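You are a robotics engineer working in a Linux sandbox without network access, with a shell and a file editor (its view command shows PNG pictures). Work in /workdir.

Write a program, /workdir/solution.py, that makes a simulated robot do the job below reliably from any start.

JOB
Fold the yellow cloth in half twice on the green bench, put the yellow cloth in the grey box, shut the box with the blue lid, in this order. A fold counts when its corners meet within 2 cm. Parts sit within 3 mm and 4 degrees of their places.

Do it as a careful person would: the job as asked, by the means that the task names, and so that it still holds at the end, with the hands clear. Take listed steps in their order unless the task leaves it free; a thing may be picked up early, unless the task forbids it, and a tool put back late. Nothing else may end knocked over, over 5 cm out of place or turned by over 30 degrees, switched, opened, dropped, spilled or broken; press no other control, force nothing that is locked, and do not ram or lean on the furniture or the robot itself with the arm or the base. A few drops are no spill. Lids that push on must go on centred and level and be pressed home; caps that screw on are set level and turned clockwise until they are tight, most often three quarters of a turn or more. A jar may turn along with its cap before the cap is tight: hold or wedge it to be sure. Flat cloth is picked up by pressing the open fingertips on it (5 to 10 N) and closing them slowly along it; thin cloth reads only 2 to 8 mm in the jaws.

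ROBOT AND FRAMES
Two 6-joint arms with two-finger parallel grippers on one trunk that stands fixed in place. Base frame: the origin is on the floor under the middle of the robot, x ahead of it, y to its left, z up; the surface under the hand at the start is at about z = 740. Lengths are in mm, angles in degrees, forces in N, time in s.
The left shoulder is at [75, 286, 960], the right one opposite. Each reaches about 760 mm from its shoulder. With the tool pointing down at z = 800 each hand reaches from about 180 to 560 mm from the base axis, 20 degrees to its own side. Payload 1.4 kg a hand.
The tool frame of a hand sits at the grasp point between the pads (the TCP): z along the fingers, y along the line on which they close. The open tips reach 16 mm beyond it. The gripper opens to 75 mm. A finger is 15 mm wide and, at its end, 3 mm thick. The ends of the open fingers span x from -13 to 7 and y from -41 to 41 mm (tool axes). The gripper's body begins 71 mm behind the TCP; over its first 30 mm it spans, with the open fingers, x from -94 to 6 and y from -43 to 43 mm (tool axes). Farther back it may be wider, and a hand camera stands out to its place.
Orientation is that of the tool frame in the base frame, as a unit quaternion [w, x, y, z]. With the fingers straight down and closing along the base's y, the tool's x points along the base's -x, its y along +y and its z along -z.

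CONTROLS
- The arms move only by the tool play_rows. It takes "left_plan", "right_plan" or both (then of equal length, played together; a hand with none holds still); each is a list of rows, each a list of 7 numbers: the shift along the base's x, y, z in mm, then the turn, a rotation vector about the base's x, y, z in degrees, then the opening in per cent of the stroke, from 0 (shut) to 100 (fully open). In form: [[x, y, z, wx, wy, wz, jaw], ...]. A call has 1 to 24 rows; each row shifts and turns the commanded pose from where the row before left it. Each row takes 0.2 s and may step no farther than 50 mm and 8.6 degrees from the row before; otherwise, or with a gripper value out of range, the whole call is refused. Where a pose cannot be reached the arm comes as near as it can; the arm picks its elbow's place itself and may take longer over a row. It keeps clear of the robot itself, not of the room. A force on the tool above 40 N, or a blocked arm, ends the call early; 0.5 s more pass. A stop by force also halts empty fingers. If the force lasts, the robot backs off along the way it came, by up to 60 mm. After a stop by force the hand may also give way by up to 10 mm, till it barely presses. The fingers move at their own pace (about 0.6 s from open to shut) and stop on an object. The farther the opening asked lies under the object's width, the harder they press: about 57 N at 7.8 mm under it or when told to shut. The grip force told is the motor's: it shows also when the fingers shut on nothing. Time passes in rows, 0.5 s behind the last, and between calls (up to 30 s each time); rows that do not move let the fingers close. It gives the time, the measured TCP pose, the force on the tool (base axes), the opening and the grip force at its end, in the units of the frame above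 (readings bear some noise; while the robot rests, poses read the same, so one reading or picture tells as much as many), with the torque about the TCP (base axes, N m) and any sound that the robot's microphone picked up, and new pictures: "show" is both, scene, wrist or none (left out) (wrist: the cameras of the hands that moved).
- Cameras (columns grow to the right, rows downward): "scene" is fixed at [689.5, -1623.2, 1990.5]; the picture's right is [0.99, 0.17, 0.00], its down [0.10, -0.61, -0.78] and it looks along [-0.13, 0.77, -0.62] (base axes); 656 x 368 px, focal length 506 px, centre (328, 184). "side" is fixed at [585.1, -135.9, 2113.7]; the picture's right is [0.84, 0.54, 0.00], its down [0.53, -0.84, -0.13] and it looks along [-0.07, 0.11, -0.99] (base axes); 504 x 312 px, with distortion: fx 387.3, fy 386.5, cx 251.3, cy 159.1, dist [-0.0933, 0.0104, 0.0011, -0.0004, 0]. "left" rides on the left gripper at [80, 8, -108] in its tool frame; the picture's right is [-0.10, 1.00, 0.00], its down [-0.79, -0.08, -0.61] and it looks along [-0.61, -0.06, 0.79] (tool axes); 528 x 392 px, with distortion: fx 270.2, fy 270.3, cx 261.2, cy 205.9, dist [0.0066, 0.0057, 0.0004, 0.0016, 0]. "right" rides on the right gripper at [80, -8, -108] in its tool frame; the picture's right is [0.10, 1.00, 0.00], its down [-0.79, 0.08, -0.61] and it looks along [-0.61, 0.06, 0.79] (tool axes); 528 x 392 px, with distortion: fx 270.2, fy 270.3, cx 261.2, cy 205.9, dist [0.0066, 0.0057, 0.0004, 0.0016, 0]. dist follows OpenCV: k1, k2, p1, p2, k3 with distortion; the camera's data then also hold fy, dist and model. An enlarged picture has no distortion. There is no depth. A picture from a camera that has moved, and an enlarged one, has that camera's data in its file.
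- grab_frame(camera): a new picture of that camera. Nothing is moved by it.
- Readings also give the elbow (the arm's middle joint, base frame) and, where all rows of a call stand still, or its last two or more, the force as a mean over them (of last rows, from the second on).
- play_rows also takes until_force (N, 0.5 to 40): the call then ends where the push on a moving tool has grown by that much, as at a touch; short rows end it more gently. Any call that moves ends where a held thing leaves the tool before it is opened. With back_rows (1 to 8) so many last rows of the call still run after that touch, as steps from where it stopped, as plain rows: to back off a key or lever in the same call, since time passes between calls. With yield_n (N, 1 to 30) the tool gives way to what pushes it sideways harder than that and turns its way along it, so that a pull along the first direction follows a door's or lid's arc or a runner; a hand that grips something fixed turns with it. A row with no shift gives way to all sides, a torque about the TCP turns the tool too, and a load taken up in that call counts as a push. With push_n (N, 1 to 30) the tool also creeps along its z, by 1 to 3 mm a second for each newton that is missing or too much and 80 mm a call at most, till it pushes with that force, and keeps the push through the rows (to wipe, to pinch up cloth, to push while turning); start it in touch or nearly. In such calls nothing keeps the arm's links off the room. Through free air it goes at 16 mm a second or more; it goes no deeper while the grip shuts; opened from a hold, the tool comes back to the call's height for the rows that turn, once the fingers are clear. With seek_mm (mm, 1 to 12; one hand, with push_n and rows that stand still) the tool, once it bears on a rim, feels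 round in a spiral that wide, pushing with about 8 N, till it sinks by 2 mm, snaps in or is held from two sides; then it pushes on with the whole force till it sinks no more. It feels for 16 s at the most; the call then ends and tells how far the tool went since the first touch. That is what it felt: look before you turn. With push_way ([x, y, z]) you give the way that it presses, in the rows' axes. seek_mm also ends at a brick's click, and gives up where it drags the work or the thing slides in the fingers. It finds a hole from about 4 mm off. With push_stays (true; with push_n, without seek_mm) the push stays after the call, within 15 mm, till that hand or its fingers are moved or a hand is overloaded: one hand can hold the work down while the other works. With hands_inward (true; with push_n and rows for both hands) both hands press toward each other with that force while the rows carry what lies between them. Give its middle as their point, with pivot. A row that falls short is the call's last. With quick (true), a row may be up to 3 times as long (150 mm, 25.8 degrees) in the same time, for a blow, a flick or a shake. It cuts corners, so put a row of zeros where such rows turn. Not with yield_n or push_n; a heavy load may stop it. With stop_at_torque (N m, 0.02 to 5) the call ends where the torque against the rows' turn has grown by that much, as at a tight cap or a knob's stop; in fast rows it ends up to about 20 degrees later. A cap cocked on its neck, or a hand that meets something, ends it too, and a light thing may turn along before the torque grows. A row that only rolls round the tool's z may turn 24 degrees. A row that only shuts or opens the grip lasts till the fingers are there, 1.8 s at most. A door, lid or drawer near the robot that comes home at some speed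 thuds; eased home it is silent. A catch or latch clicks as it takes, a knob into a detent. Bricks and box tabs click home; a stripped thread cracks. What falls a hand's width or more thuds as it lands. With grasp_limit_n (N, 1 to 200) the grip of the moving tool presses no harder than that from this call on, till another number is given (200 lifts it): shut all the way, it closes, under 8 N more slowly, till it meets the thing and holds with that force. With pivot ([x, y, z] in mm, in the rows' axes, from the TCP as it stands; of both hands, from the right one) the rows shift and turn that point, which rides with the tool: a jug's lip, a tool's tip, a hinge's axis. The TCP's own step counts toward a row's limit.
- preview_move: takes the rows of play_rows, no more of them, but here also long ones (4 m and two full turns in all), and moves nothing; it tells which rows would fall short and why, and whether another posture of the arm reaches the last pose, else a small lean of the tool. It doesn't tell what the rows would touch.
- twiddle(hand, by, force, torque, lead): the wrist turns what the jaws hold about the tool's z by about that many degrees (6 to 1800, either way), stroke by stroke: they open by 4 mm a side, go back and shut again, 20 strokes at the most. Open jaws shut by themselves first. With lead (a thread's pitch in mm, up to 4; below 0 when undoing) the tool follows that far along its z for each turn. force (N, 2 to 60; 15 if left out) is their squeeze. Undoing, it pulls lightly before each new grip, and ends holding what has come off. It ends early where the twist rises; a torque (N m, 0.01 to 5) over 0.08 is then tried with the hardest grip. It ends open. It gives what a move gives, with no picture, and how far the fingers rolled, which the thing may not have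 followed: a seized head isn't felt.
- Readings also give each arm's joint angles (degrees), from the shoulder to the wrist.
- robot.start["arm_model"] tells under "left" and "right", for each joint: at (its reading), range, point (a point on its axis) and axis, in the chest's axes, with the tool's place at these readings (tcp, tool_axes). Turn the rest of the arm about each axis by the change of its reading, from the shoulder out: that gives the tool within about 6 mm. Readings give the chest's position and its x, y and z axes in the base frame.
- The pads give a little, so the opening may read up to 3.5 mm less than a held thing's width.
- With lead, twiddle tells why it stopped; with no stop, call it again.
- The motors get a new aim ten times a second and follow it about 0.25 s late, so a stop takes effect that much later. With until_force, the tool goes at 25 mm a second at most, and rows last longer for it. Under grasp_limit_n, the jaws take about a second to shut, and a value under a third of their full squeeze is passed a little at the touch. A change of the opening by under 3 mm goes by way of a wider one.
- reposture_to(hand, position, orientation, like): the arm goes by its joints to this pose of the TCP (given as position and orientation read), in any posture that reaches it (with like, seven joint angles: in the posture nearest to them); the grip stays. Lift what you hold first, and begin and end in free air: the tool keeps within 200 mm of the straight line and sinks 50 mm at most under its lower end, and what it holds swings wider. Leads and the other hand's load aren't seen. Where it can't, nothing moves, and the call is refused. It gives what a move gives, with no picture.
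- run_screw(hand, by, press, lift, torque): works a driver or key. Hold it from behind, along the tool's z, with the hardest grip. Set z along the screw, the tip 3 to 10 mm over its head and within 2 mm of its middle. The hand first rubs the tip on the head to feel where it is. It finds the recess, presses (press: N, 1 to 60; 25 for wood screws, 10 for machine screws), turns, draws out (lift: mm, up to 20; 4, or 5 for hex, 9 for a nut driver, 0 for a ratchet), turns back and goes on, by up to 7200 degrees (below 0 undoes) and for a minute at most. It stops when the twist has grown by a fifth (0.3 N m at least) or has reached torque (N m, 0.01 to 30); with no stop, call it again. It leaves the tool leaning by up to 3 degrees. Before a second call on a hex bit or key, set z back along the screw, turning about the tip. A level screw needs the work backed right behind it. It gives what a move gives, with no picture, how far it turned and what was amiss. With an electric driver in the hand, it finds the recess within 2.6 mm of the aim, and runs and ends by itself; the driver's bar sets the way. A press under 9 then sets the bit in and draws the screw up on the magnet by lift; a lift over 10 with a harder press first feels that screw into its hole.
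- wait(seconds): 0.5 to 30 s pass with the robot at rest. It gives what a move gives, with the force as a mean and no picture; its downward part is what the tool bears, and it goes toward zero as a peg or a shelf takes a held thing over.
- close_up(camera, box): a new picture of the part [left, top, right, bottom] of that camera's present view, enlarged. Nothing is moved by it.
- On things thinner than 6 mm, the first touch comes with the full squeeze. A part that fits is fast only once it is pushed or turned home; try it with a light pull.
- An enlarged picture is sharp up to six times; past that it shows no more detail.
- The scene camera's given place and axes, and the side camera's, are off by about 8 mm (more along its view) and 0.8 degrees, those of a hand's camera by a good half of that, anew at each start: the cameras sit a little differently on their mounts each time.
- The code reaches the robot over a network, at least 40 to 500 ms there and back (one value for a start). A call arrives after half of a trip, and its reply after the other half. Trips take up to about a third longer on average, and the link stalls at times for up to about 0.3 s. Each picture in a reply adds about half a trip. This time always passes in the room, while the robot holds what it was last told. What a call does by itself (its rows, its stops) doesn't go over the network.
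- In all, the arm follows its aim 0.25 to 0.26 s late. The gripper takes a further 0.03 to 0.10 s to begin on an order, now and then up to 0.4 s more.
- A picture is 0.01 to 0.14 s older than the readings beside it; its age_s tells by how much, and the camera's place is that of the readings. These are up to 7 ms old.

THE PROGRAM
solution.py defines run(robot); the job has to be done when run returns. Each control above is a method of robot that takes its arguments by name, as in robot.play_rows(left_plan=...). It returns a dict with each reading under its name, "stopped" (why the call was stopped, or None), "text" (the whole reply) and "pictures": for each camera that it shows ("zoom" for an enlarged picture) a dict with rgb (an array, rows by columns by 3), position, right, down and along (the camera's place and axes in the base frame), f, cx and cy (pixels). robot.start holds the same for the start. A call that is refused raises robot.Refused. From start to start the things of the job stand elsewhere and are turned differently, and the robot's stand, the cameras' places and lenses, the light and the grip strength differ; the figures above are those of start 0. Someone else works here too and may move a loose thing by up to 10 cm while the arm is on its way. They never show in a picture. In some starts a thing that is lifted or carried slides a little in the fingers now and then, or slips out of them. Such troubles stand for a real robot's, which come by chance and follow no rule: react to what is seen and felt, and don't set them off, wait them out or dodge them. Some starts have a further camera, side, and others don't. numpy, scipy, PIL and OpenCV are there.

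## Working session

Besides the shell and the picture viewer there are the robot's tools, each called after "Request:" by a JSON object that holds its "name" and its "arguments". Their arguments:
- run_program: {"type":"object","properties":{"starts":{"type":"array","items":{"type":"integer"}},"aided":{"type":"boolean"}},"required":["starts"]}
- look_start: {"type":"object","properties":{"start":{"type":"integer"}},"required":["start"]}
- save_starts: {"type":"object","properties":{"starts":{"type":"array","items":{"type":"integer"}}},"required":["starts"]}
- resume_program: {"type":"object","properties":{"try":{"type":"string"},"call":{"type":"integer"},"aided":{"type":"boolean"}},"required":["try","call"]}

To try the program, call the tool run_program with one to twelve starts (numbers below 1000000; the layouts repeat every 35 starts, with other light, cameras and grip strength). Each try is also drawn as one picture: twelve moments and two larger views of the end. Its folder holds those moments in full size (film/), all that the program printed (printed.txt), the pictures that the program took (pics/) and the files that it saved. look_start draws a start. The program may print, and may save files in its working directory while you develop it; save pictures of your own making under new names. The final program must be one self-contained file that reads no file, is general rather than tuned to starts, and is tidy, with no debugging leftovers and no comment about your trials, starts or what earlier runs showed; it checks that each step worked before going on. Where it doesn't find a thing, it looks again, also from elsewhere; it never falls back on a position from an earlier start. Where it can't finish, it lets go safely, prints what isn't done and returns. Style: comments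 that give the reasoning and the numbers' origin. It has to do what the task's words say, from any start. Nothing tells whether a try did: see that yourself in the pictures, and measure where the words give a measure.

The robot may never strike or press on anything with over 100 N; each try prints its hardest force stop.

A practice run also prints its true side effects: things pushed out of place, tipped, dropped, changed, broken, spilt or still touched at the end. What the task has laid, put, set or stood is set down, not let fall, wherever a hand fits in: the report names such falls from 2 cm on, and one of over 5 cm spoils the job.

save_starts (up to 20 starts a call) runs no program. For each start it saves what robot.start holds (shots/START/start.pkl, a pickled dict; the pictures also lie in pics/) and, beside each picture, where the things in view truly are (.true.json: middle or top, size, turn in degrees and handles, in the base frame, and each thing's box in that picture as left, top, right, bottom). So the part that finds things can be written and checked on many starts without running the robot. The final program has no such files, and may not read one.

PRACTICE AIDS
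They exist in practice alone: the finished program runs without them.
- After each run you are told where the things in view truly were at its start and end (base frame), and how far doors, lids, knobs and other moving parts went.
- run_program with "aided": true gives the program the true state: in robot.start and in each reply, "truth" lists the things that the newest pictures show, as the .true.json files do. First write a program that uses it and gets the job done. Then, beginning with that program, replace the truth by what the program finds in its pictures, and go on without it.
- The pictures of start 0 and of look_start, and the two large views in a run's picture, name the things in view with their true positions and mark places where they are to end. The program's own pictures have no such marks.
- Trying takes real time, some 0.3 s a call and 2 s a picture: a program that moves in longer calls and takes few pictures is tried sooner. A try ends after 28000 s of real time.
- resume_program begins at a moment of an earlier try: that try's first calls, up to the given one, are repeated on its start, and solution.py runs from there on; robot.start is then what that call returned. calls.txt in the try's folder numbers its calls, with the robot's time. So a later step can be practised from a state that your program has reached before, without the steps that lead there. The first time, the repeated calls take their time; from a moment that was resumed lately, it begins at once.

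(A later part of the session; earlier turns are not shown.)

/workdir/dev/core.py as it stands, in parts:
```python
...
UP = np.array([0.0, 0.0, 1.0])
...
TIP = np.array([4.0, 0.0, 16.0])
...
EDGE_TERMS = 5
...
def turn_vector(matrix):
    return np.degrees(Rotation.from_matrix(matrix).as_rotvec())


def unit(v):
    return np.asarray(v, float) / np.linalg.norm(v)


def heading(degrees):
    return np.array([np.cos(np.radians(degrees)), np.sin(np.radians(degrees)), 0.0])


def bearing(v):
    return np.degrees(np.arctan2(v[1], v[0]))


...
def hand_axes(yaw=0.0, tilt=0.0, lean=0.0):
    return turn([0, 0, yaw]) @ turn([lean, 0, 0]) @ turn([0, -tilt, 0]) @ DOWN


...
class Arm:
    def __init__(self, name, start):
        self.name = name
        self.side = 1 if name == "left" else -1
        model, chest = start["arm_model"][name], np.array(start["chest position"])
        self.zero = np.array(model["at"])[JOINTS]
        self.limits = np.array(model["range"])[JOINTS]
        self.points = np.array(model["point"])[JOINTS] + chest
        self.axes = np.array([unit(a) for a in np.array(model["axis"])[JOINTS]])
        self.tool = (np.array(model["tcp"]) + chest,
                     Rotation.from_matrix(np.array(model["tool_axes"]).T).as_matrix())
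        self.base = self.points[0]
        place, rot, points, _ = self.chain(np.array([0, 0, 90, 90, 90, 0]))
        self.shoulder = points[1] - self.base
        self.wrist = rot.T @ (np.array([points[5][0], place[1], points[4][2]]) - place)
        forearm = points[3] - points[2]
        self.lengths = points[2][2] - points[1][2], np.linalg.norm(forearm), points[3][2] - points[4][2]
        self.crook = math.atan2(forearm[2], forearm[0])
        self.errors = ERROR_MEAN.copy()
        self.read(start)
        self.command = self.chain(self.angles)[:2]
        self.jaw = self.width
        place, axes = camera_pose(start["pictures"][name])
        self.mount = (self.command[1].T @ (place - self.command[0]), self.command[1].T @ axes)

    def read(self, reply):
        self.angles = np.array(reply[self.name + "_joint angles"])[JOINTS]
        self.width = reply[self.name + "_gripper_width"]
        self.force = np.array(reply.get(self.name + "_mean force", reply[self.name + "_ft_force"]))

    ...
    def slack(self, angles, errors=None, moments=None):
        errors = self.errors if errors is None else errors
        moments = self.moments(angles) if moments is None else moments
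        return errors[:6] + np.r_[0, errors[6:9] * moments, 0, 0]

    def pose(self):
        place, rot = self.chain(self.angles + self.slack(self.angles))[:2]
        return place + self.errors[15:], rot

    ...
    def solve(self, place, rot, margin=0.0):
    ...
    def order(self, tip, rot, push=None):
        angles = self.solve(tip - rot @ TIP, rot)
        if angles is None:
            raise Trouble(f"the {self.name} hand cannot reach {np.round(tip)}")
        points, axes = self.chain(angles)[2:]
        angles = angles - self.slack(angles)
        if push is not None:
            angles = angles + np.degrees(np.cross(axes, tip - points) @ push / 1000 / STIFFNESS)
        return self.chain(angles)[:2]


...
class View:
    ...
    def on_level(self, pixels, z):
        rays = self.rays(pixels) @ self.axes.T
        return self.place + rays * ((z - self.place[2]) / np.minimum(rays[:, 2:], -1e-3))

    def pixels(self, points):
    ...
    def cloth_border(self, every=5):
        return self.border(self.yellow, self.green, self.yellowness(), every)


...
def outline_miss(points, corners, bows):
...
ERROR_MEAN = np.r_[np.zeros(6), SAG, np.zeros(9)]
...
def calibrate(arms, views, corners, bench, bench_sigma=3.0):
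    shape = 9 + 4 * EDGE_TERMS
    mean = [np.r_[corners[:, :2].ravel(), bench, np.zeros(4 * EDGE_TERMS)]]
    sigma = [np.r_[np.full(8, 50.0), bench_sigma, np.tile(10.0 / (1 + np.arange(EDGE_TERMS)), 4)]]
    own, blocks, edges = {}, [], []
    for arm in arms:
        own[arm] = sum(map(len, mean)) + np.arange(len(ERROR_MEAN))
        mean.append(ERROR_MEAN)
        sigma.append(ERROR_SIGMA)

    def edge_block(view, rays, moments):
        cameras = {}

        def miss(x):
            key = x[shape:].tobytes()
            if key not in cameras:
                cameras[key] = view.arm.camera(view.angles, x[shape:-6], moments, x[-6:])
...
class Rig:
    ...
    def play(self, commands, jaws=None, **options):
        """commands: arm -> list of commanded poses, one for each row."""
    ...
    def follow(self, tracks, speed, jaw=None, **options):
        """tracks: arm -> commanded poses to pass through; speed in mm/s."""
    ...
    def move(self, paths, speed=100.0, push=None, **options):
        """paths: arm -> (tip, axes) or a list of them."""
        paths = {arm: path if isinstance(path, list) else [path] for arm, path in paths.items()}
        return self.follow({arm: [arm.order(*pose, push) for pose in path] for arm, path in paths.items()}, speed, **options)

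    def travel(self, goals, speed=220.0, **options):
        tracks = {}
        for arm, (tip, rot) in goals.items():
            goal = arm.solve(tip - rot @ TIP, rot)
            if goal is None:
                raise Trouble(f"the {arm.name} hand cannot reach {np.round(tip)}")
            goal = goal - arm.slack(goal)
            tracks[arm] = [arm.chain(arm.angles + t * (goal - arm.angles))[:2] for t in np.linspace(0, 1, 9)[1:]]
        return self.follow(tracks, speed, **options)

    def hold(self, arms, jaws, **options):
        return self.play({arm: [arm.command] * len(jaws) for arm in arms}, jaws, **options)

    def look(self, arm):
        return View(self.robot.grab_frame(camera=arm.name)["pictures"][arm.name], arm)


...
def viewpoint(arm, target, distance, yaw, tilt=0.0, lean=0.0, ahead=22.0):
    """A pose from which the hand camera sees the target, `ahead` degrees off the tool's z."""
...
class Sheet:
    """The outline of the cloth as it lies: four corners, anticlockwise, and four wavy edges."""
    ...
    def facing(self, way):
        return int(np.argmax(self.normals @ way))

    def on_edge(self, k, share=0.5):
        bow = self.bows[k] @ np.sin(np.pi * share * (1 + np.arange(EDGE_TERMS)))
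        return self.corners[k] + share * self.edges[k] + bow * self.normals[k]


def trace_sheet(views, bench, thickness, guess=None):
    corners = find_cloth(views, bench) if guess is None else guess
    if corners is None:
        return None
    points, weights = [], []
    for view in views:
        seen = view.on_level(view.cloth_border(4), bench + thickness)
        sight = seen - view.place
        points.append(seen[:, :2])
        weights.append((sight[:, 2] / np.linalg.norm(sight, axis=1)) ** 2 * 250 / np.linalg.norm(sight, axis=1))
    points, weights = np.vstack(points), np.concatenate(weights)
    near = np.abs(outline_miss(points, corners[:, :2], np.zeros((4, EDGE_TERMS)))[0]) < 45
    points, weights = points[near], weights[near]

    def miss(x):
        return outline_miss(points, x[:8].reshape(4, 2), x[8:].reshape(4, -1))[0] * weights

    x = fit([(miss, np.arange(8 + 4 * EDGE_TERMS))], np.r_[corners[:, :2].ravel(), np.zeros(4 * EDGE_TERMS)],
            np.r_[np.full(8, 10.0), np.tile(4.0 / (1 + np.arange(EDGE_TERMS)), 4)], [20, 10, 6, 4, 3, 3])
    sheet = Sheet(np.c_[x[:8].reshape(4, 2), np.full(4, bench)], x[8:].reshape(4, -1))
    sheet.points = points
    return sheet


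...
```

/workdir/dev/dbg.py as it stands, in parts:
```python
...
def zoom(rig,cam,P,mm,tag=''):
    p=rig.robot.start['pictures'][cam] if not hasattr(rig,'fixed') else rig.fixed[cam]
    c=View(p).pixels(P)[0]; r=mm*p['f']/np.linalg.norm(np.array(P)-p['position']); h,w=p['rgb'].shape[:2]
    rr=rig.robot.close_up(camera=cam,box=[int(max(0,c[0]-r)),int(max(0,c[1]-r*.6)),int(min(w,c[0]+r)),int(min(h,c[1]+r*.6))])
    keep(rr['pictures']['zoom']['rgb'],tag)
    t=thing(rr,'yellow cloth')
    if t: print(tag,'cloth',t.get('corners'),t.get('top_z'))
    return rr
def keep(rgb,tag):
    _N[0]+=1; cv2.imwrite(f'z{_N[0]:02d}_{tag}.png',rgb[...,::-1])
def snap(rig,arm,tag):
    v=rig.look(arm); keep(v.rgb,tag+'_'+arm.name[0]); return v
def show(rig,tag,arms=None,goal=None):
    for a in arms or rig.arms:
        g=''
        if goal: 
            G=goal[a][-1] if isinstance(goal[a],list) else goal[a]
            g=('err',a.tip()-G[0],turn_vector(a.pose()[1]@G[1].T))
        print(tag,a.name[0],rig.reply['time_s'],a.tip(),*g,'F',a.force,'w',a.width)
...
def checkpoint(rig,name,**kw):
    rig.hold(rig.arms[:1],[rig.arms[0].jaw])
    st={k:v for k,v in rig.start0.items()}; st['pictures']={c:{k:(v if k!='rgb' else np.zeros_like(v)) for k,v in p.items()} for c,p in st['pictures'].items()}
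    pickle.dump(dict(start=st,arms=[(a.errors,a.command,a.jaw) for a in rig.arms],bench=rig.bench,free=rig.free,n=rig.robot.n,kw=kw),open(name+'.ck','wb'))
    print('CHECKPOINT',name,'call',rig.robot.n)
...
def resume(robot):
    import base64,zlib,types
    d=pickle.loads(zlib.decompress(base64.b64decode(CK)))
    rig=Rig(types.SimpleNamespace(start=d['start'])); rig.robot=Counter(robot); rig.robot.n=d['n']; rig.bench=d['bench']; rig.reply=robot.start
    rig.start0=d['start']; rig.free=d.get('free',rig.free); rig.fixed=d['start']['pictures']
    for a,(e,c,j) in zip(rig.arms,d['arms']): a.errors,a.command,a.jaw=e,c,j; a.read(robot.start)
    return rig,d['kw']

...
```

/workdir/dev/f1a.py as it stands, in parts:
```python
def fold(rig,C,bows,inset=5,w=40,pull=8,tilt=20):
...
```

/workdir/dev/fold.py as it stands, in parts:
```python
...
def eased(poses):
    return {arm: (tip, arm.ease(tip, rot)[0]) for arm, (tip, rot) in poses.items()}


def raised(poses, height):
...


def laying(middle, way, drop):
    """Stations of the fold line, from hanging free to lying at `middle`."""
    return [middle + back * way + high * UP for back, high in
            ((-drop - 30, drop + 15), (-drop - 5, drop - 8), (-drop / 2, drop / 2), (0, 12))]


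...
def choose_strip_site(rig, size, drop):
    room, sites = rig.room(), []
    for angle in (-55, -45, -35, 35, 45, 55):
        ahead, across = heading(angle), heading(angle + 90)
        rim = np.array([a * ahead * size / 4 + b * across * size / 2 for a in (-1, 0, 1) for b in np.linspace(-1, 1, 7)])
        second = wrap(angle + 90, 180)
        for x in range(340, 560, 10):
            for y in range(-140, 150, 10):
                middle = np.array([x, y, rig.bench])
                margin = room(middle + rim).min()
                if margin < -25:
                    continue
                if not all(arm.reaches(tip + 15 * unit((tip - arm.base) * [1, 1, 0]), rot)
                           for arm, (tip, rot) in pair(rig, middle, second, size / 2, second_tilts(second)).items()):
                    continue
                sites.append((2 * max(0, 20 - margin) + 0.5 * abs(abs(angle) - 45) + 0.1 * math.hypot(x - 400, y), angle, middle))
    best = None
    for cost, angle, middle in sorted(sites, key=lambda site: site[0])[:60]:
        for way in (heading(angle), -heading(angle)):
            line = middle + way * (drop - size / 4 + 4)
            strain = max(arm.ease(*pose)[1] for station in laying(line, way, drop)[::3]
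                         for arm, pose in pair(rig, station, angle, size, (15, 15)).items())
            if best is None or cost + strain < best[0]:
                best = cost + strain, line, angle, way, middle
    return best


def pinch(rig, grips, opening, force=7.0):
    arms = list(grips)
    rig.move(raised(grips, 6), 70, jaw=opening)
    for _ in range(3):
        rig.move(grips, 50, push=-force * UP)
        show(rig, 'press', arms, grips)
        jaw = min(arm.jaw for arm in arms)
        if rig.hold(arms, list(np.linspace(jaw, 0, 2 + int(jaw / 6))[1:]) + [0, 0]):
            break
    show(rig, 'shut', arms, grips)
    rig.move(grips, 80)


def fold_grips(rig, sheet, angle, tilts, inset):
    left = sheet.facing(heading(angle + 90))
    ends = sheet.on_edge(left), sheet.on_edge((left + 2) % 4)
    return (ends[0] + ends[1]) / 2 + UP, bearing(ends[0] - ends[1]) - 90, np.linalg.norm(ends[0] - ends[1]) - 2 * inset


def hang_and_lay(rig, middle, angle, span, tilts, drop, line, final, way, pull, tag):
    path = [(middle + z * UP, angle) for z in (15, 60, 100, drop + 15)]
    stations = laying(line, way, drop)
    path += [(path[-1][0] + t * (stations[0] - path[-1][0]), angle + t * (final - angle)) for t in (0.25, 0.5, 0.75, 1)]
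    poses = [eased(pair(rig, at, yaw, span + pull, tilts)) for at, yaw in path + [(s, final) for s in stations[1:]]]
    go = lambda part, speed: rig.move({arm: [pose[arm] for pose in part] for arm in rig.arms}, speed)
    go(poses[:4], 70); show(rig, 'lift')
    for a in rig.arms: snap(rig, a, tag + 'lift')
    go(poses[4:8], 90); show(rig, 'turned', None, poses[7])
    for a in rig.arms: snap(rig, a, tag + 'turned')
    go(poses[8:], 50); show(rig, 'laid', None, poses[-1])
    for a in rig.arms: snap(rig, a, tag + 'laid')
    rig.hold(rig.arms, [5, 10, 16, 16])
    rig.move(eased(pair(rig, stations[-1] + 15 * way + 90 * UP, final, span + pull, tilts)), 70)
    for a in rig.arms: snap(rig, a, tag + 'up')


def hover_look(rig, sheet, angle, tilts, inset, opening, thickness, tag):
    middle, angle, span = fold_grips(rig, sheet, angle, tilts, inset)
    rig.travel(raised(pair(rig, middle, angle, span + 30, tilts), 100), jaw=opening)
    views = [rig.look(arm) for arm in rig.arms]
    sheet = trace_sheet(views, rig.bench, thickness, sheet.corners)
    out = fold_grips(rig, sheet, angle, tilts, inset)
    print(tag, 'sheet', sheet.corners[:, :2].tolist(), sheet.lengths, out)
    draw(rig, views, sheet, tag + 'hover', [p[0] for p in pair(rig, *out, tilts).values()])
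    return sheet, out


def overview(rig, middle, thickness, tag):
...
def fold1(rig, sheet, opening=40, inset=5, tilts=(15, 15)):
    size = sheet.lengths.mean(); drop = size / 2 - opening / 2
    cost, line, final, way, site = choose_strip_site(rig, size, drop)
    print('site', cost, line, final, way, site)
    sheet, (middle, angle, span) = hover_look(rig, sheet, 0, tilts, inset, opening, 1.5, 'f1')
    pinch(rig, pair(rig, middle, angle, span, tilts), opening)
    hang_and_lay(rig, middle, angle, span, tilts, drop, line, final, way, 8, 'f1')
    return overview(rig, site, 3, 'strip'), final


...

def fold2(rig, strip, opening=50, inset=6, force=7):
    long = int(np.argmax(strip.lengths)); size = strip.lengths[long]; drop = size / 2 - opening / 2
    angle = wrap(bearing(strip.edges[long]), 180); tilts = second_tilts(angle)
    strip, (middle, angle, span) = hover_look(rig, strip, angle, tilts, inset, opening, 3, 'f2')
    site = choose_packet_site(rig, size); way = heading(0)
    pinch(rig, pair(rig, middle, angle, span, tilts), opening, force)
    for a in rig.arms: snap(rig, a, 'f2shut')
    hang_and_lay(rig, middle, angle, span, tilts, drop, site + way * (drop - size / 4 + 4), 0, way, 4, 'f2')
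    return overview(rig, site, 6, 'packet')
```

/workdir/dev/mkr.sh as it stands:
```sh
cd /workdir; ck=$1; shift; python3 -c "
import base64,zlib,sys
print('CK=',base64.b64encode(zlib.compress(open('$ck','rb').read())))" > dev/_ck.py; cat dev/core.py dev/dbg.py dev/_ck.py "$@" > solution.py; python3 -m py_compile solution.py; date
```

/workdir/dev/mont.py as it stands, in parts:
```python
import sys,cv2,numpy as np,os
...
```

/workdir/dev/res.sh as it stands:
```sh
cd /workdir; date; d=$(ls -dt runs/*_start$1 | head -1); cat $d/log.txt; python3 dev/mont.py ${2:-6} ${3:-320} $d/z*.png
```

View /workdir/dev/m.png

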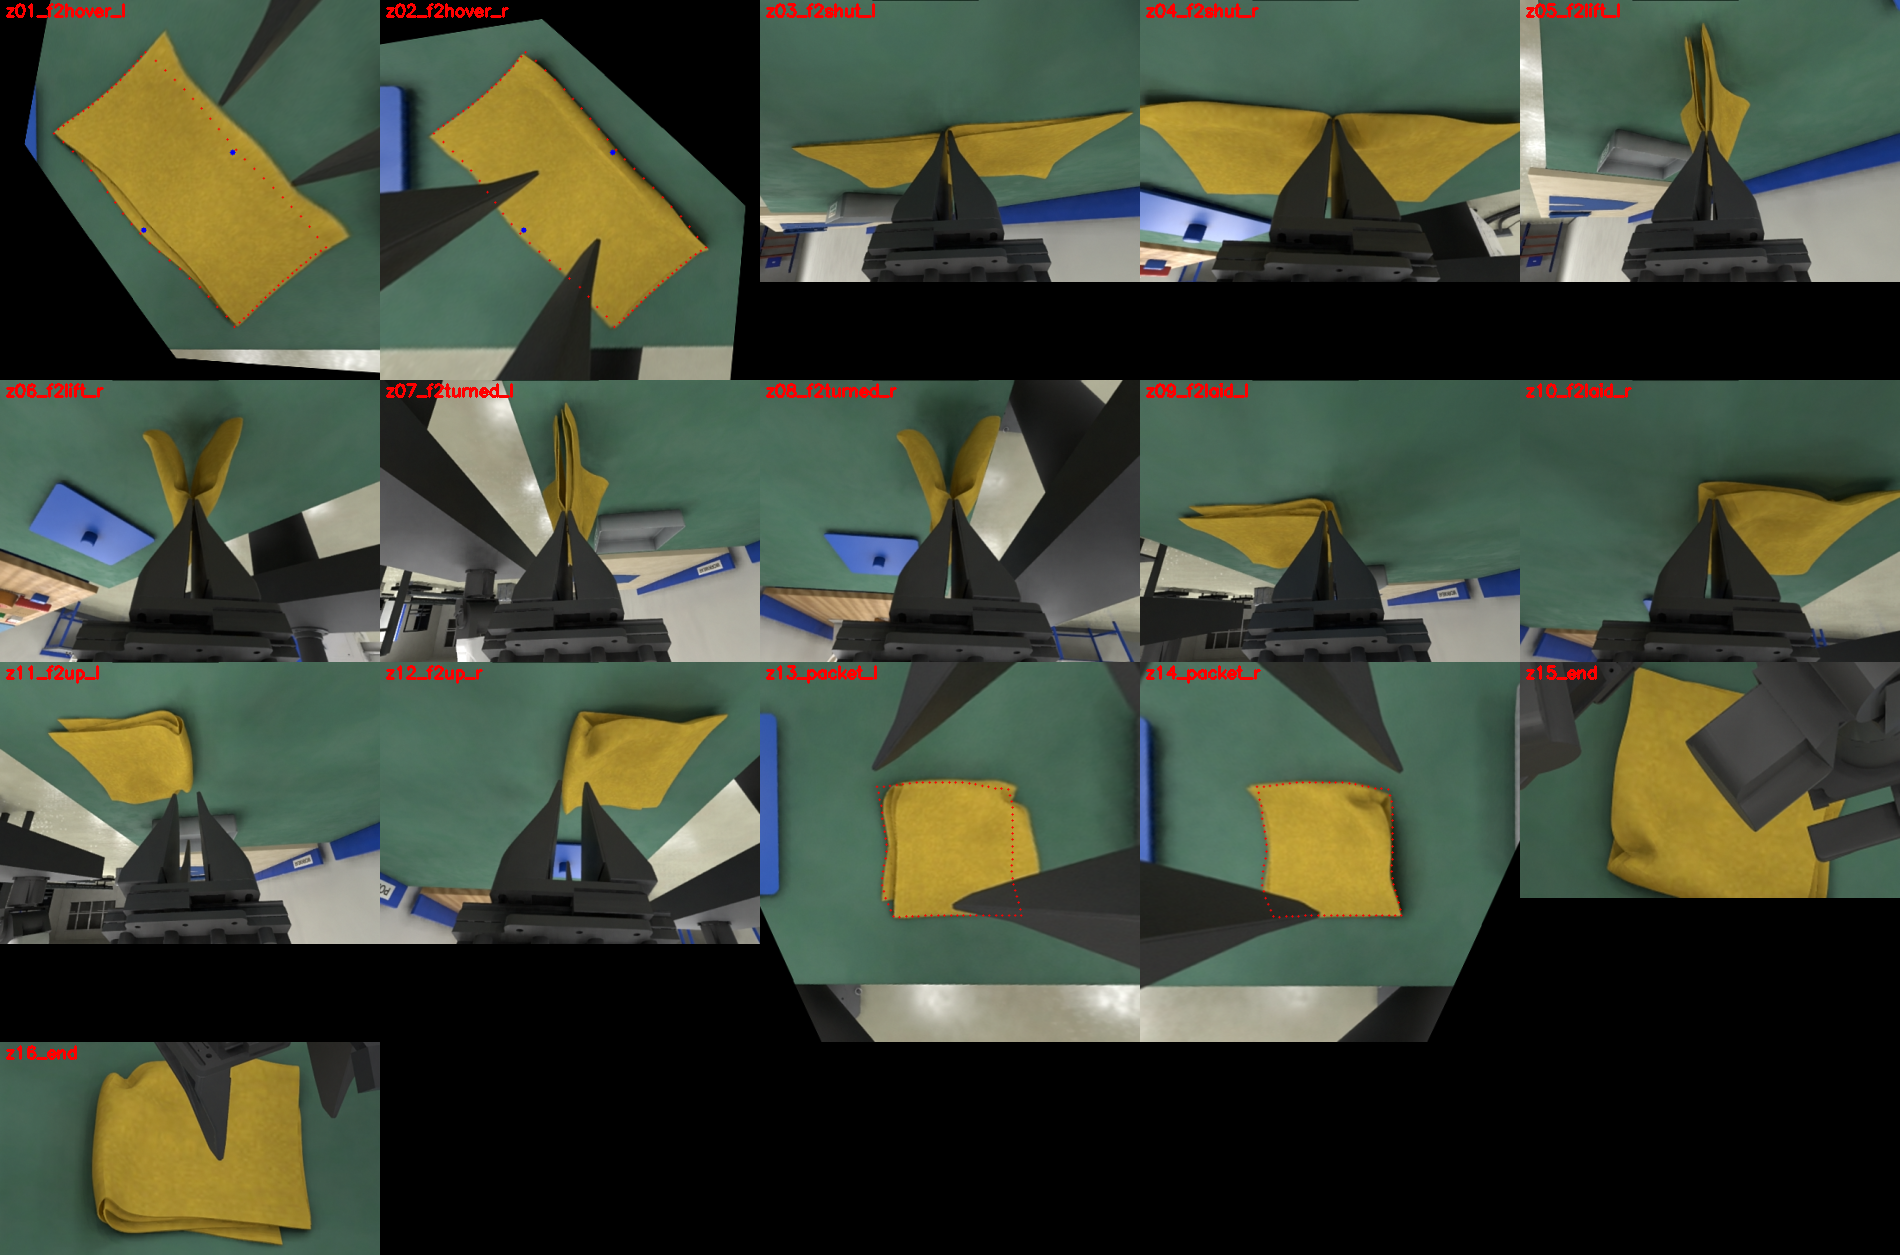

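```bash
cd /workdir; tail -5 runs/013_start1/calls.txt; head -3 runs/013_start1/calls.txt; cat > dev/e9.py <<'EOF'
def run(robot):
    rig,kw=resume(robot); L,R=rig.arms
    S=Sheet(kw['C'],kw['bows']); k=S.facing(heading(0)); n=S.normals[k]; yaw=bearing(n)+90
    w=50; bite=40; tilt=10
    P=S.on_edge(k)-n*(bite-w/2)+3*UP
    G={R:(P,hand_axes(yaw,tilt))}
    rig.travel({L:viewpoint(L,P+[-30,0,50],380,-20,30),**raised(G,80)},jaw=w); snap(rig,R,'hover'); snap(rig,L,'hover')
    pinch(rig,G,w,6); snap(rig,R,'shut'); snap(rig,L,'shut')
    at=lambda p,y=yaw:eased({R:(np.array(p,float),hand_axes(y,tilt))})
    rig.move(at(P+[-15,0,50]),70); snap(rig,L,'l50')
    rig.move(at(P+[-60,0,150]),70); show(rig,'lift',[R]); snap(rig,R,'lift'); snap(rig,L,'lift'); zoom(rig,'scene',P+[-60,0,90],150,'lift')
    B=np.array([450,-370,744.]); drop=128
    rig.move(at(P+[-60,0,205]),70)
    rig.move(at(B+[-76,0,205],90),100); snap(rig,R,'over')
    end=B+[56,0,0]
    rig.move(at(end+[-drop-8,0,drop+12],90),60); snap(rig,R,'in')
    rig.move({R:[at(end+[-drop+5,0,drop-12],90)[R],at(end+[-drop/2,0,drop/2],90)[R]]},50); snap(rig,R,'half'); zoom(rig,'scene',B,160,'half')
    rig.move(at(end+[0,0,14],90),50); snap(rig,R,'laid'); show(rig,'laid',[R])
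    rig.hold([R],[5,10,16,16])
    rig.move(at(end+[0,0,110],90),60); snap(rig,R,'up')
    rig.travel({R:viewpoint(R,B,300,0)},jaw=75); snap(rig,R,'end')
    rig.travel({R:(np.array([280,-200,950.]),hand_axes())})
    checkpoint(rig,'in')
    zoom(rig,'side',B,130,'end');zoom(rig,'scene',B,130,'end')
EOF
bash dev/mkr.sh runs/013_start1/f2.ck dev/fold.py dev/e9.py
```

```text
64 99.0 s grab_frame
65 99.2 s grab_frame
66 100.6 s play_rows
67 100.8 s close_up
68 101.0 s close_up
1 2.9 s play_rows
2 3.0 s grab_frame
3 3.2 s grab_frame
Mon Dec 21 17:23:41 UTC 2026
```

Request:
{"name": "resume_program", "arguments": {"try": "013_start1", "call": 66, "aided": true}}

```text
start 1: the program ran to its end; ended at 149 s after 34 calls; force stops 0; side effects: none; picture: runs/014_start1/film.png
truly, at the start (base frame, mm): yellow cloth middle [479.0, -72.0, 741.0]; green bench top [599.0, -50.0, 740.0], turned -90.0 degrees; box top [450.0, -370.0, 744.0], turned -90.0 degrees; blue lid middle [436.0, 246.0, 758.0], turned 1.0 degrees; grey box middle [450.0, -370.0, 762.0], turned -90.0 degrees
truly, at the end (base frame, mm): yellow cloth middle [456.0, -370.0, 752.0]; green bench top [599.0, -50.0, 740.0], turned -90.0 degrees; box top [450.0, -370.0, 744.0], turned -90.0 degrees; blue lid middle [436.0, 246.0, 758.0], turned 1.0 degrees; grey box middle [450.0, -370.0, 762.0], turned -90.0 degrees
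```

```bash
cd /workdir; bash dev/res.sh 1 5 380
```

```text
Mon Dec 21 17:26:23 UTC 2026
press r 114.7 [450.4 -54.7 742.6] err [-1.5 -5.5 -0.1] [-0.4  0.2  0.2] F [-1.3 -0.6  4.8] w 50.7
shut r 118.5 [447.5 -54.6 742.5] err [-4.4 -5.5 -0.1] [-0.4  0.7 -0. ] F [-0.3 -0.5  6.5] w 2.9
stopped None ['right hand out of reach, approached as far as the arm can: row 3 (row 3: the arm would meet the other arm; short by 7.0 mm and 0.0 degrees)']
stopped None ['right hand out of reach, approached as far as the arm can: row 1 (row 1: the arm would meet the other arm; short by 7.0 mm and 0.0 degrees)']
lift r 122.5 [443.6 -52.6 764.1] F [1.  1.  0.1] w 2.9
lift cloth [[322.0, -133.0, 754.0], [469.0, -112.0, 766.0], [456.0, 8.0, 785.0], [319.0, 8.0, 743.0]] 793.0
stopped None ['right hand out of reach, approached as far as the arm can: row 1 (row 1: the arm would meet the other arm; short by 6.0 mm and 0.0 degrees)']
half cloth [[327.0, -423.0, 752.0], [464.0, -427.0, 815.0], [453.0, -310.0, 818.0], [343.0, -286.0, 787.0]] 841.0
laid r 137.4 [ 503.7 -370.7  763.5] F [-3.4 -0.2  0.2] w 2.9
CHECKPOINT in call 98
end cloth [[520.0, -441.0, 758.0], [528.0, -302.0, 759.0], [377.0, -300.0, 745.0], [374.0, -444.0, 757.0]] 773.0
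end cloth [[520.0, -441.0, 758.0], [528.0, -302.0, 759.0], [377.0, -300.0, 745.0], [374.0, -444.0, 757.0]] 773.0
```

View /workdir/dev/m.png

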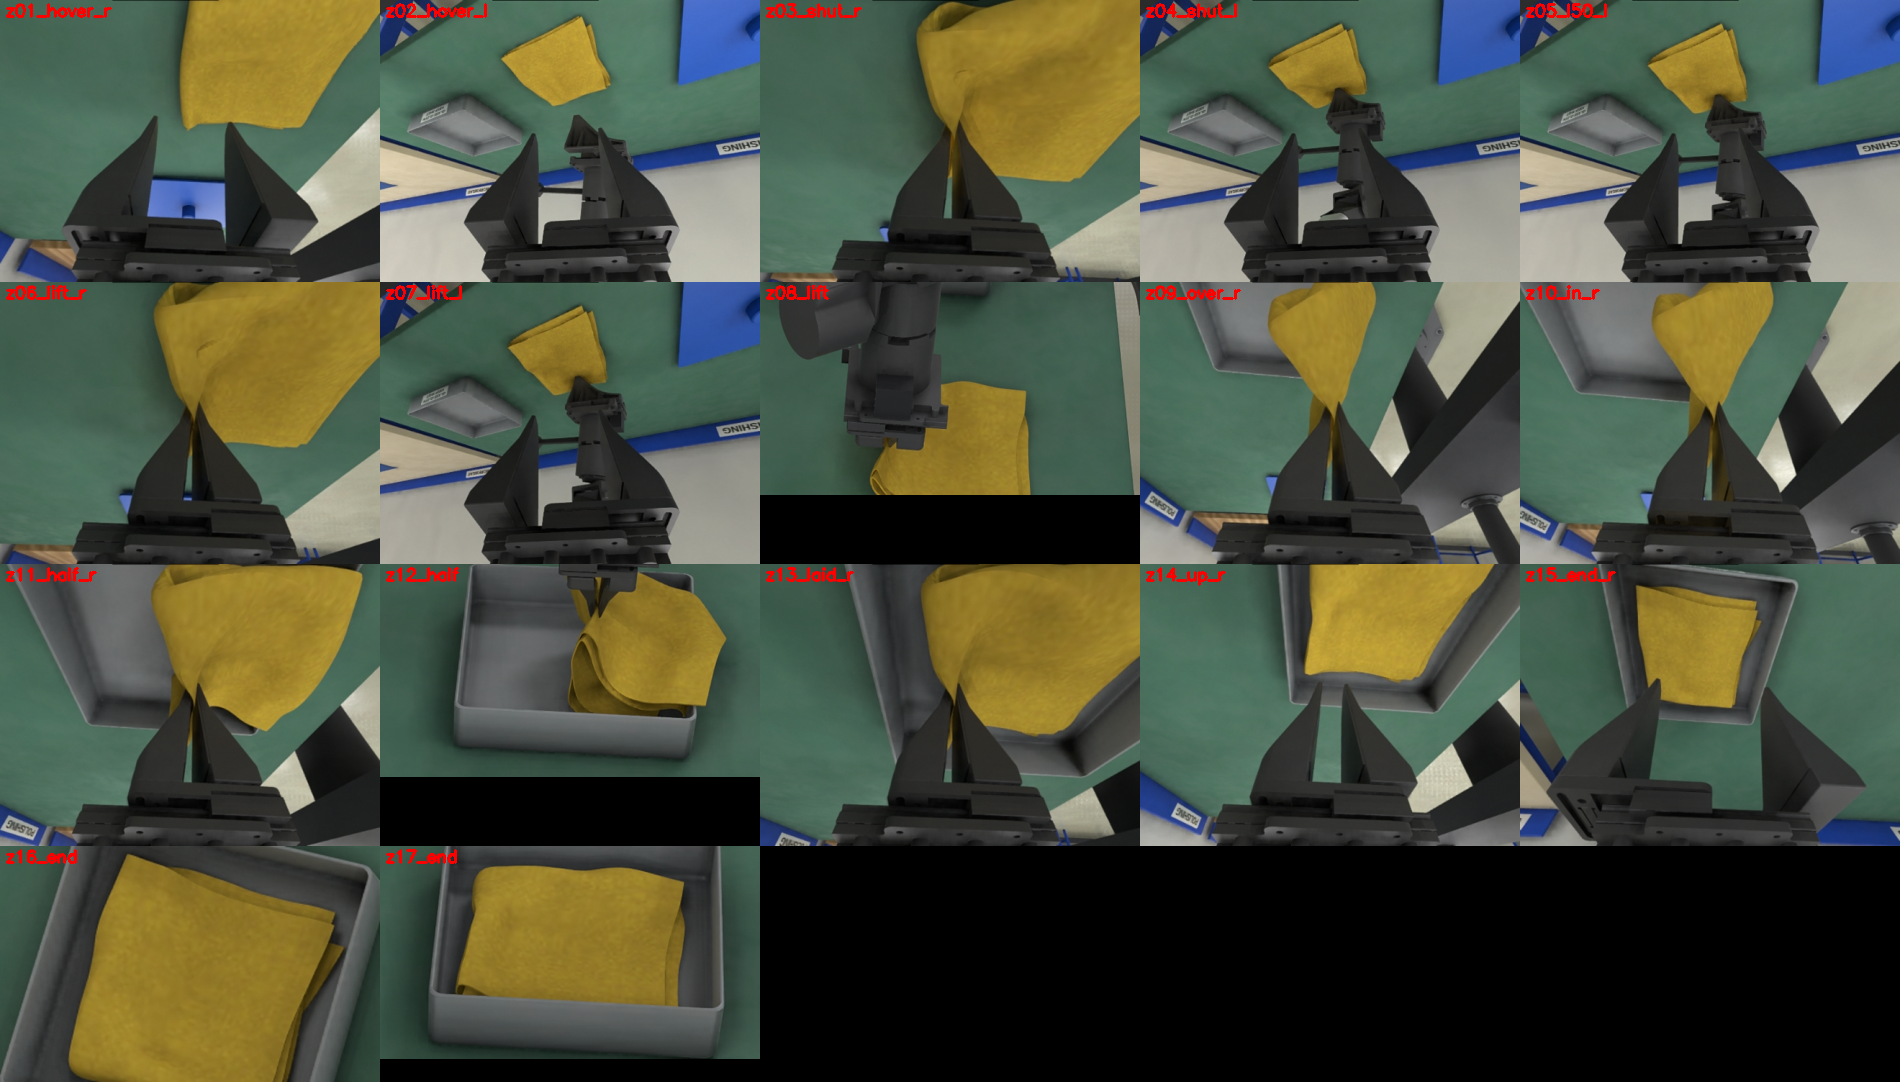

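```bash
cd /workdir; python3 dev/mont.py 2 900 runs/013_start1/z13_packet_l.png runs/013_start1/z16_end.png runs/014_start1/z16_end.png runs/014_start1/z12_half.png; cat runs/014_start1/pics/*zoom*.json | tail -c 900
```

```text
{"position": [486.3, 848.8, 1726.9], "right": [-0.9958, -0.0915, 0.0], "down": [-0.0708, 0.7707, -0.6333], "along": [0.058, -0.6306, -0.7739], "f": 2625.8, "cx": -33.5, "cy": 439.0, "age_s": 0.121}{"position": [486.3, 848.8, 1726.9], "right": [-0.9958, -0.0915, 0.0], "down": [-0.0708, 0.7707, -0.6333], "along": [0.058, -0.6306, -0.7739], "f": 2993.4, "cx": 44.6, "cy": 809.6, "age_s": 0.127}{"position": [676.6, 152.1, 2097.9], "right": [-0.2434, 0.9699, 0.0], "down": [0.9595, 0.2408, -0.1463], "along": [-0.1419, -0.0356, -0.9892], "f": 2747.1, "cx": 1152.2, "cy": 454.2, "age_s": 0.104}{"position": [486.3, 848.8, 1726.9], "right": [-0.9958, -0.0915, 0.0], "down": [-0.0708, 0.7707, -0.6333], "along": [0.058, -0.6306, -0.7739], "f": 3650.4, "cx": -17.6, "cy": 942.4, "age_s": 0.063}
```

View /workdir/dev/m.png

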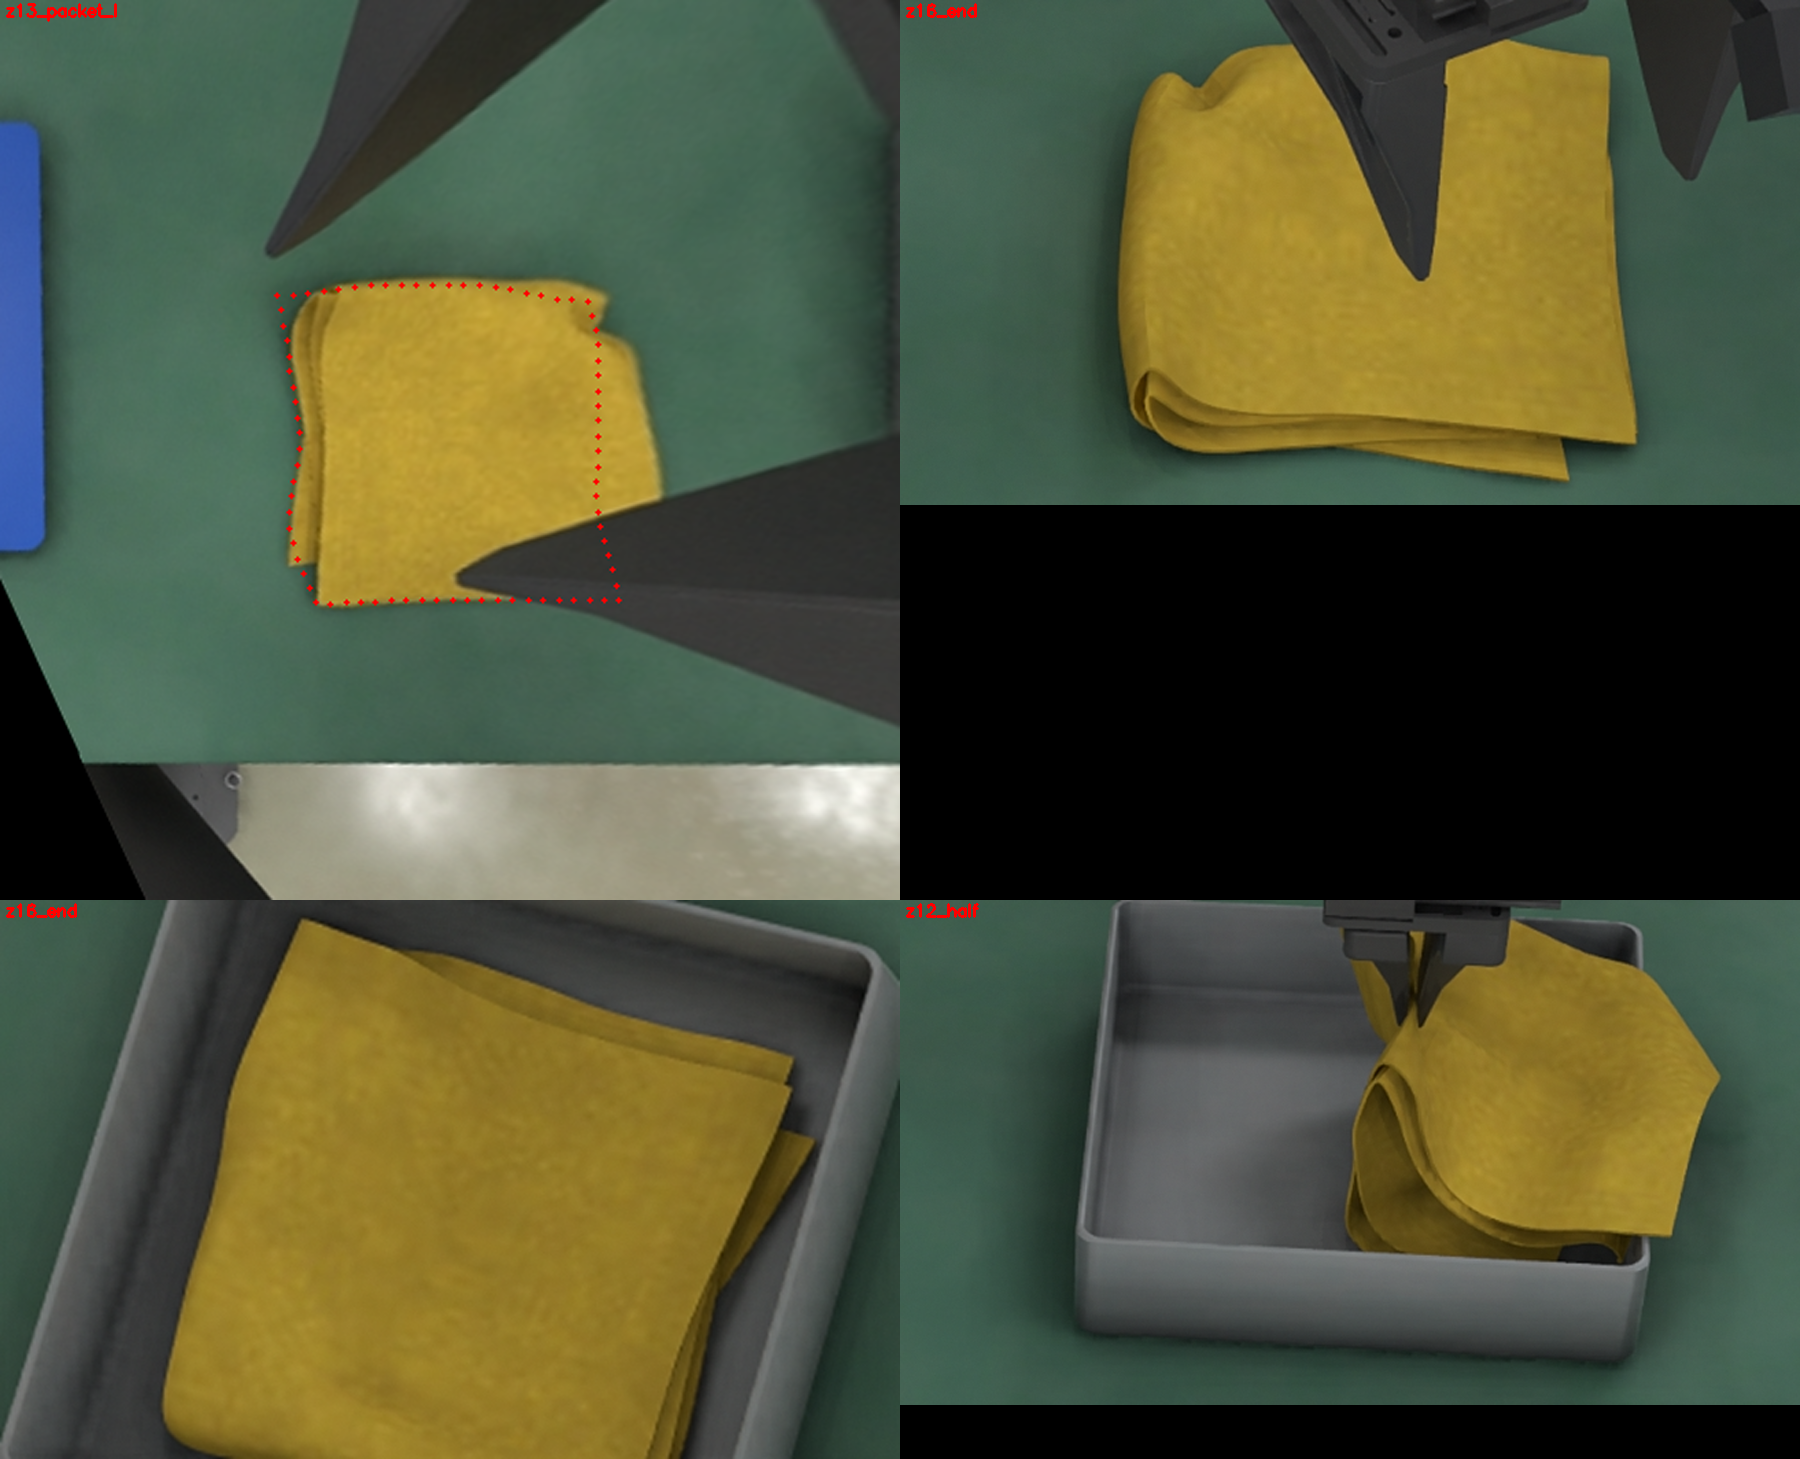

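```bash
cd /workdir; python3 - <<'EOF'
s=open('dev/core.py').read()
s=s.replace('''        angles = angles - self.slack(angles)
        if push''','''        angles = angles - self.slack(angles) + self.trim
        if push''')
s=s.replace('''        self.errors = ERROR_MEAN.copy()
''','''        self.errors = ERROR_MEAN.copy()
        self.trim = np.zeros(6)
''')
s=s.replace('''            goal = goal - arm.slack(goal)
''','''            goal = goal - arm.slack(goal)
            arm.trim = np.zeros(6)
''')
s=s.replace('''    def hold(self, arms''','''    def settle(self, poses, tolerance=1.0, rounds=3):
        for _ in range(rounds):
            off = {arm: pose for arm, pose in poses.items()
                   if np.linalg.norm(arm.tip() - pose[0]) > tolerance
                   or np.linalg.norm(turn_vector(arm.pose()[1] @ pose[1].T)) > 0.5 * tolerance}
            if not off:
                break
            for arm, (tip, rot) in off.items():
                wanted = arm.solve(tip - rot @ TIP, rot)
                arm.trim = np.clip(arm.trim + wanted - arm.slack(wanted) - arm.angles, -2, 2)
            self.play({arm: [arm.order(*pose)] * 2 for arm, pose in off.items()})
            show(self, 'settle', list(off), poses)

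    def hold(self, arms''')
s=s.replace('''        seen = view.on_level(view.cloth_border(4), bench + thickness)
        sight = seen - view.place
        points.append(seen[:, :2])
        weights.append((sight[:, 2] / np.linalg.norm(sight, axis=1)) ** 2 * 250 / np.linalg.norm(sight, axis=1))
''','''        seen = view.on_level(view.cloth_border(4), bench + 2)
        sight = seen - view.place
        normals = outline_miss(seen[:, :2], corners[:, :2], np.zeros((4, EDGE_TERMS)))[1]
        slope = (sight[:, :2] * normals).sum(axis=1) / -sight[:, 2]
        hidden = thickness * np.maximum(slope, 0)
        points.append(seen[:, :2] - normals * hidden[:, None] / 2)
        weights.append(1 / np.hypot(np.linalg.norm(sight, axis=1) / 250 * np.hypot(1, slope), hidden / 2))
''')
open('dev/core.py','w').write(s)
f=open('dev/fold.py').read()
f=f.replace('''    rig.move(raised(grips, 6), 70, jaw=opening)
    for _ in range(3):
        rig.move(grips, 50, push=-force * UP)
''','''    rig.move(raised(grips, 7), 70, jaw=opening)
    show(rig, 'low', arms, raised(grips, 7))
    rig.settle({arm: (tip + 7 * UP, rot) for arm, (tip, rot) in grips.items()})
    for _ in range(3):
        rig.follow({arm: [arm.order(tip - UP, rot), arm.order(tip, rot, -force * UP)] for arm, (tip, rot) in grips.items()}, 40)
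''')
f=f.replace('''    rig.move(grips, 80)
''','''    for arm in arms:
        arm.trim = np.zeros(6)
    rig.move(grips, 80)
''')
f=f.replace('''def laying(middle, way, drop):''','''def laying(middle, way, drop, drag=DRAG):''')
f=f.replace('''((-drop - 30, drop + 15), (-drop - 5, drop - 8), (-drop / 2, drop / 2), (0, 12))]''','''((-drop - drag - 10, drop + 15), (-drop - drag + 5, drop - 8), (-drag - 20, 30), (-drag, 16), (0, 12))]''')
f=f.replace("laying(line, way, drop)[::3]","laying(line, way, drop)[::4]")
f="DRAG = 30\n"+f
old=f[f.index("def fold_grips"):f.index("def hang_and_lay")]
new='''def fold_grips(rig, sheet, angle, tilts, inset, loose=None, bias=0.0):
    left = sheet.facing(heading(angle + 90))
    edges = [left, (left + 2) % 4]
    lead = edges if loose is None else [sheet.facing(loose)]
    across = unit(sum(sheet.normals[k] * (1 if k == left else -1) for k in lead))
    along = np.cross(across, UP)
    through = np.mean([sheet.corners[k] + sheet.edges[k] / 2 for k in lead], axis=0) + bias * along
    ends = [sheet.on_edge(k, (through - sheet.corners[k]) @ along / (sheet.edges[k] @ along)) for k in edges]
    middle = (ends[0] + ends[1]) / 2
    return middle + along * ((through - middle) @ along) + UP, bearing(along), (ends[0] - ends[1]) @ across - 2 * inset


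'''
f=f.replace(old,new)
f=f.replace("def hover_look(rig, sheet, angle, tilts, inset, opening, thickness, tag):","def hover_look(rig, sheet, angle, tilts, inset, opening, thickness, tag, loose=None):")
f=f.replace("fold_grips(rig, sheet, angle, tilts, inset)\n    rig.travel","fold_grips(rig, sheet, angle, tilts, inset, loose)\n    rig.travel")
f=f.replace("out = fold_grips(rig, sheet, angle, tilts, inset)","out = fold_grips(rig, sheet, angle, tilts, inset, loose)")
f=f.replace("sheet.corners[:, :2].tolist(), sheet.lengths, out","np.round(sheet.corners[:, :2]).tolist(), sheet.lengths, out")
f=f.replace("def fold2(rig, strip, opening","def fold2(rig, strip, loose, opening")
f=f.replace("opening, 3, 'f2')","opening, 10, 'f2', loose)")
f=f.replace("overview(rig, site, 3, 'strip'), final","overview(rig, site, 10, 'strip'), -way")
f=f.replace("overview(rig, site, 6, 'packet')","overview(rig, site, 20, 'packet')")
f=f.replace('''    go(poses[8:], 50); show(rig, 'laid', None, poses[-1])
''','''    go(poses[8:-1], 50)
    for a in rig.arms: snap(rig, a, tag + 'down')
    go(poses[-1:], 50); show(rig, 'laid', None, poses[-1])
''')
f=f.replace('''    for a in rig.arms: snap(rig, a, tag + 'turned')
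''','')
open('dev/fold.py','w').write(f)
d=open('dev/dbg.py').read()
d+='''
def corner_view(rig,arm,P,tag,yaw=None,z=3):
    g=viewpoint(arm,P,230,-50*arm.side if yaw is None else yaw,-10,ahead=5)
    rig.travel({arm:g},jaw=75); v=rig.look(arm); c=v.pixels(P)[0]
    box=[int(max(0,c[0]-70)),int(max(0,c[1]-60)),int(min(528,c[0]+70)),int(min(392,c[1]+60))]
    pic=rig.robot.close_up(camera=arm.name,box=box)['pictures']['zoom']; w=View(pic,arm)
    ax=np.arange(45,-45,-.2); g=np.stack(np.meshgrid(ax,ax,z,indexing='ij'),-1)[:,:,0]+P
    px=w.pixels(g).reshape(len(ax),len(ax),2).astype(np.float32); im=cv2.remap(w.rgb,px[...,0],px[...,1],cv2.INTER_CUBIC)
    im[25::50,::6]=255; im[::6,25::50]=255; keep(im,tag)
'''
open('dev/dbg.py','w').write(d)
EOF
cat > dev/e8.py <<'EOF'
def run(robot):
    rig,kw=resume(robot); L,R=rig.arms
    loose=-heading(kw['final'])
    packet=fold2(rig,Sheet(kw['C'],kw['bows']),loose)
    side=np.sign(loose[1]); a=L if side>0 else R
    checkpoint(rig,'f2',C=packet.corners,bows=packet.bows,side=side)
    corner_view(rig,a,packet.corners[np.argmax(packet.corners@[-1,side,0])],'corner')
EOF
bash dev/mkr.sh runs/012_start1/f1.ck dev/fold.py dev/e8.py
```

```text
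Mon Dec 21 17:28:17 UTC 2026
```

Request:
{"name": "resume_program", "arguments": {"try": "012_start1", "call": 40, "aided": true}}

```text
start 1: the program ran to its end; ended at 103 s after 35 calls; force stops 0; side effects: none; picture: runs/015_start1/film.png
truly, at the start (base frame, mm): yellow cloth middle [479.0, -72.0, 741.0]; green bench top [599.0, -50.0, 740.0], turned -90.0 degrees; box top [450.0, -370.0, 744.0], turned -90.0 degrees; blue lid middle [436.0, 246.0, 758.0], turned 1.0 degrees; grey box middle [450.0, -370.0, 762.0], turned -90.0 degrees
truly, at the end (base frame, mm): yellow cloth middle [391.0, -54.0, 747.0]; green bench top [599.0, -50.0, 740.0], turned -90.0 degrees; box top [450.0, -370.0, 744.0], turned -90.0 degrees; blue lid middle [436.0, 246.0, 758.0], turned 1.0 degrees; grey box middle [450.0, -370.0, 762.0], turned -90.0 degrees
```

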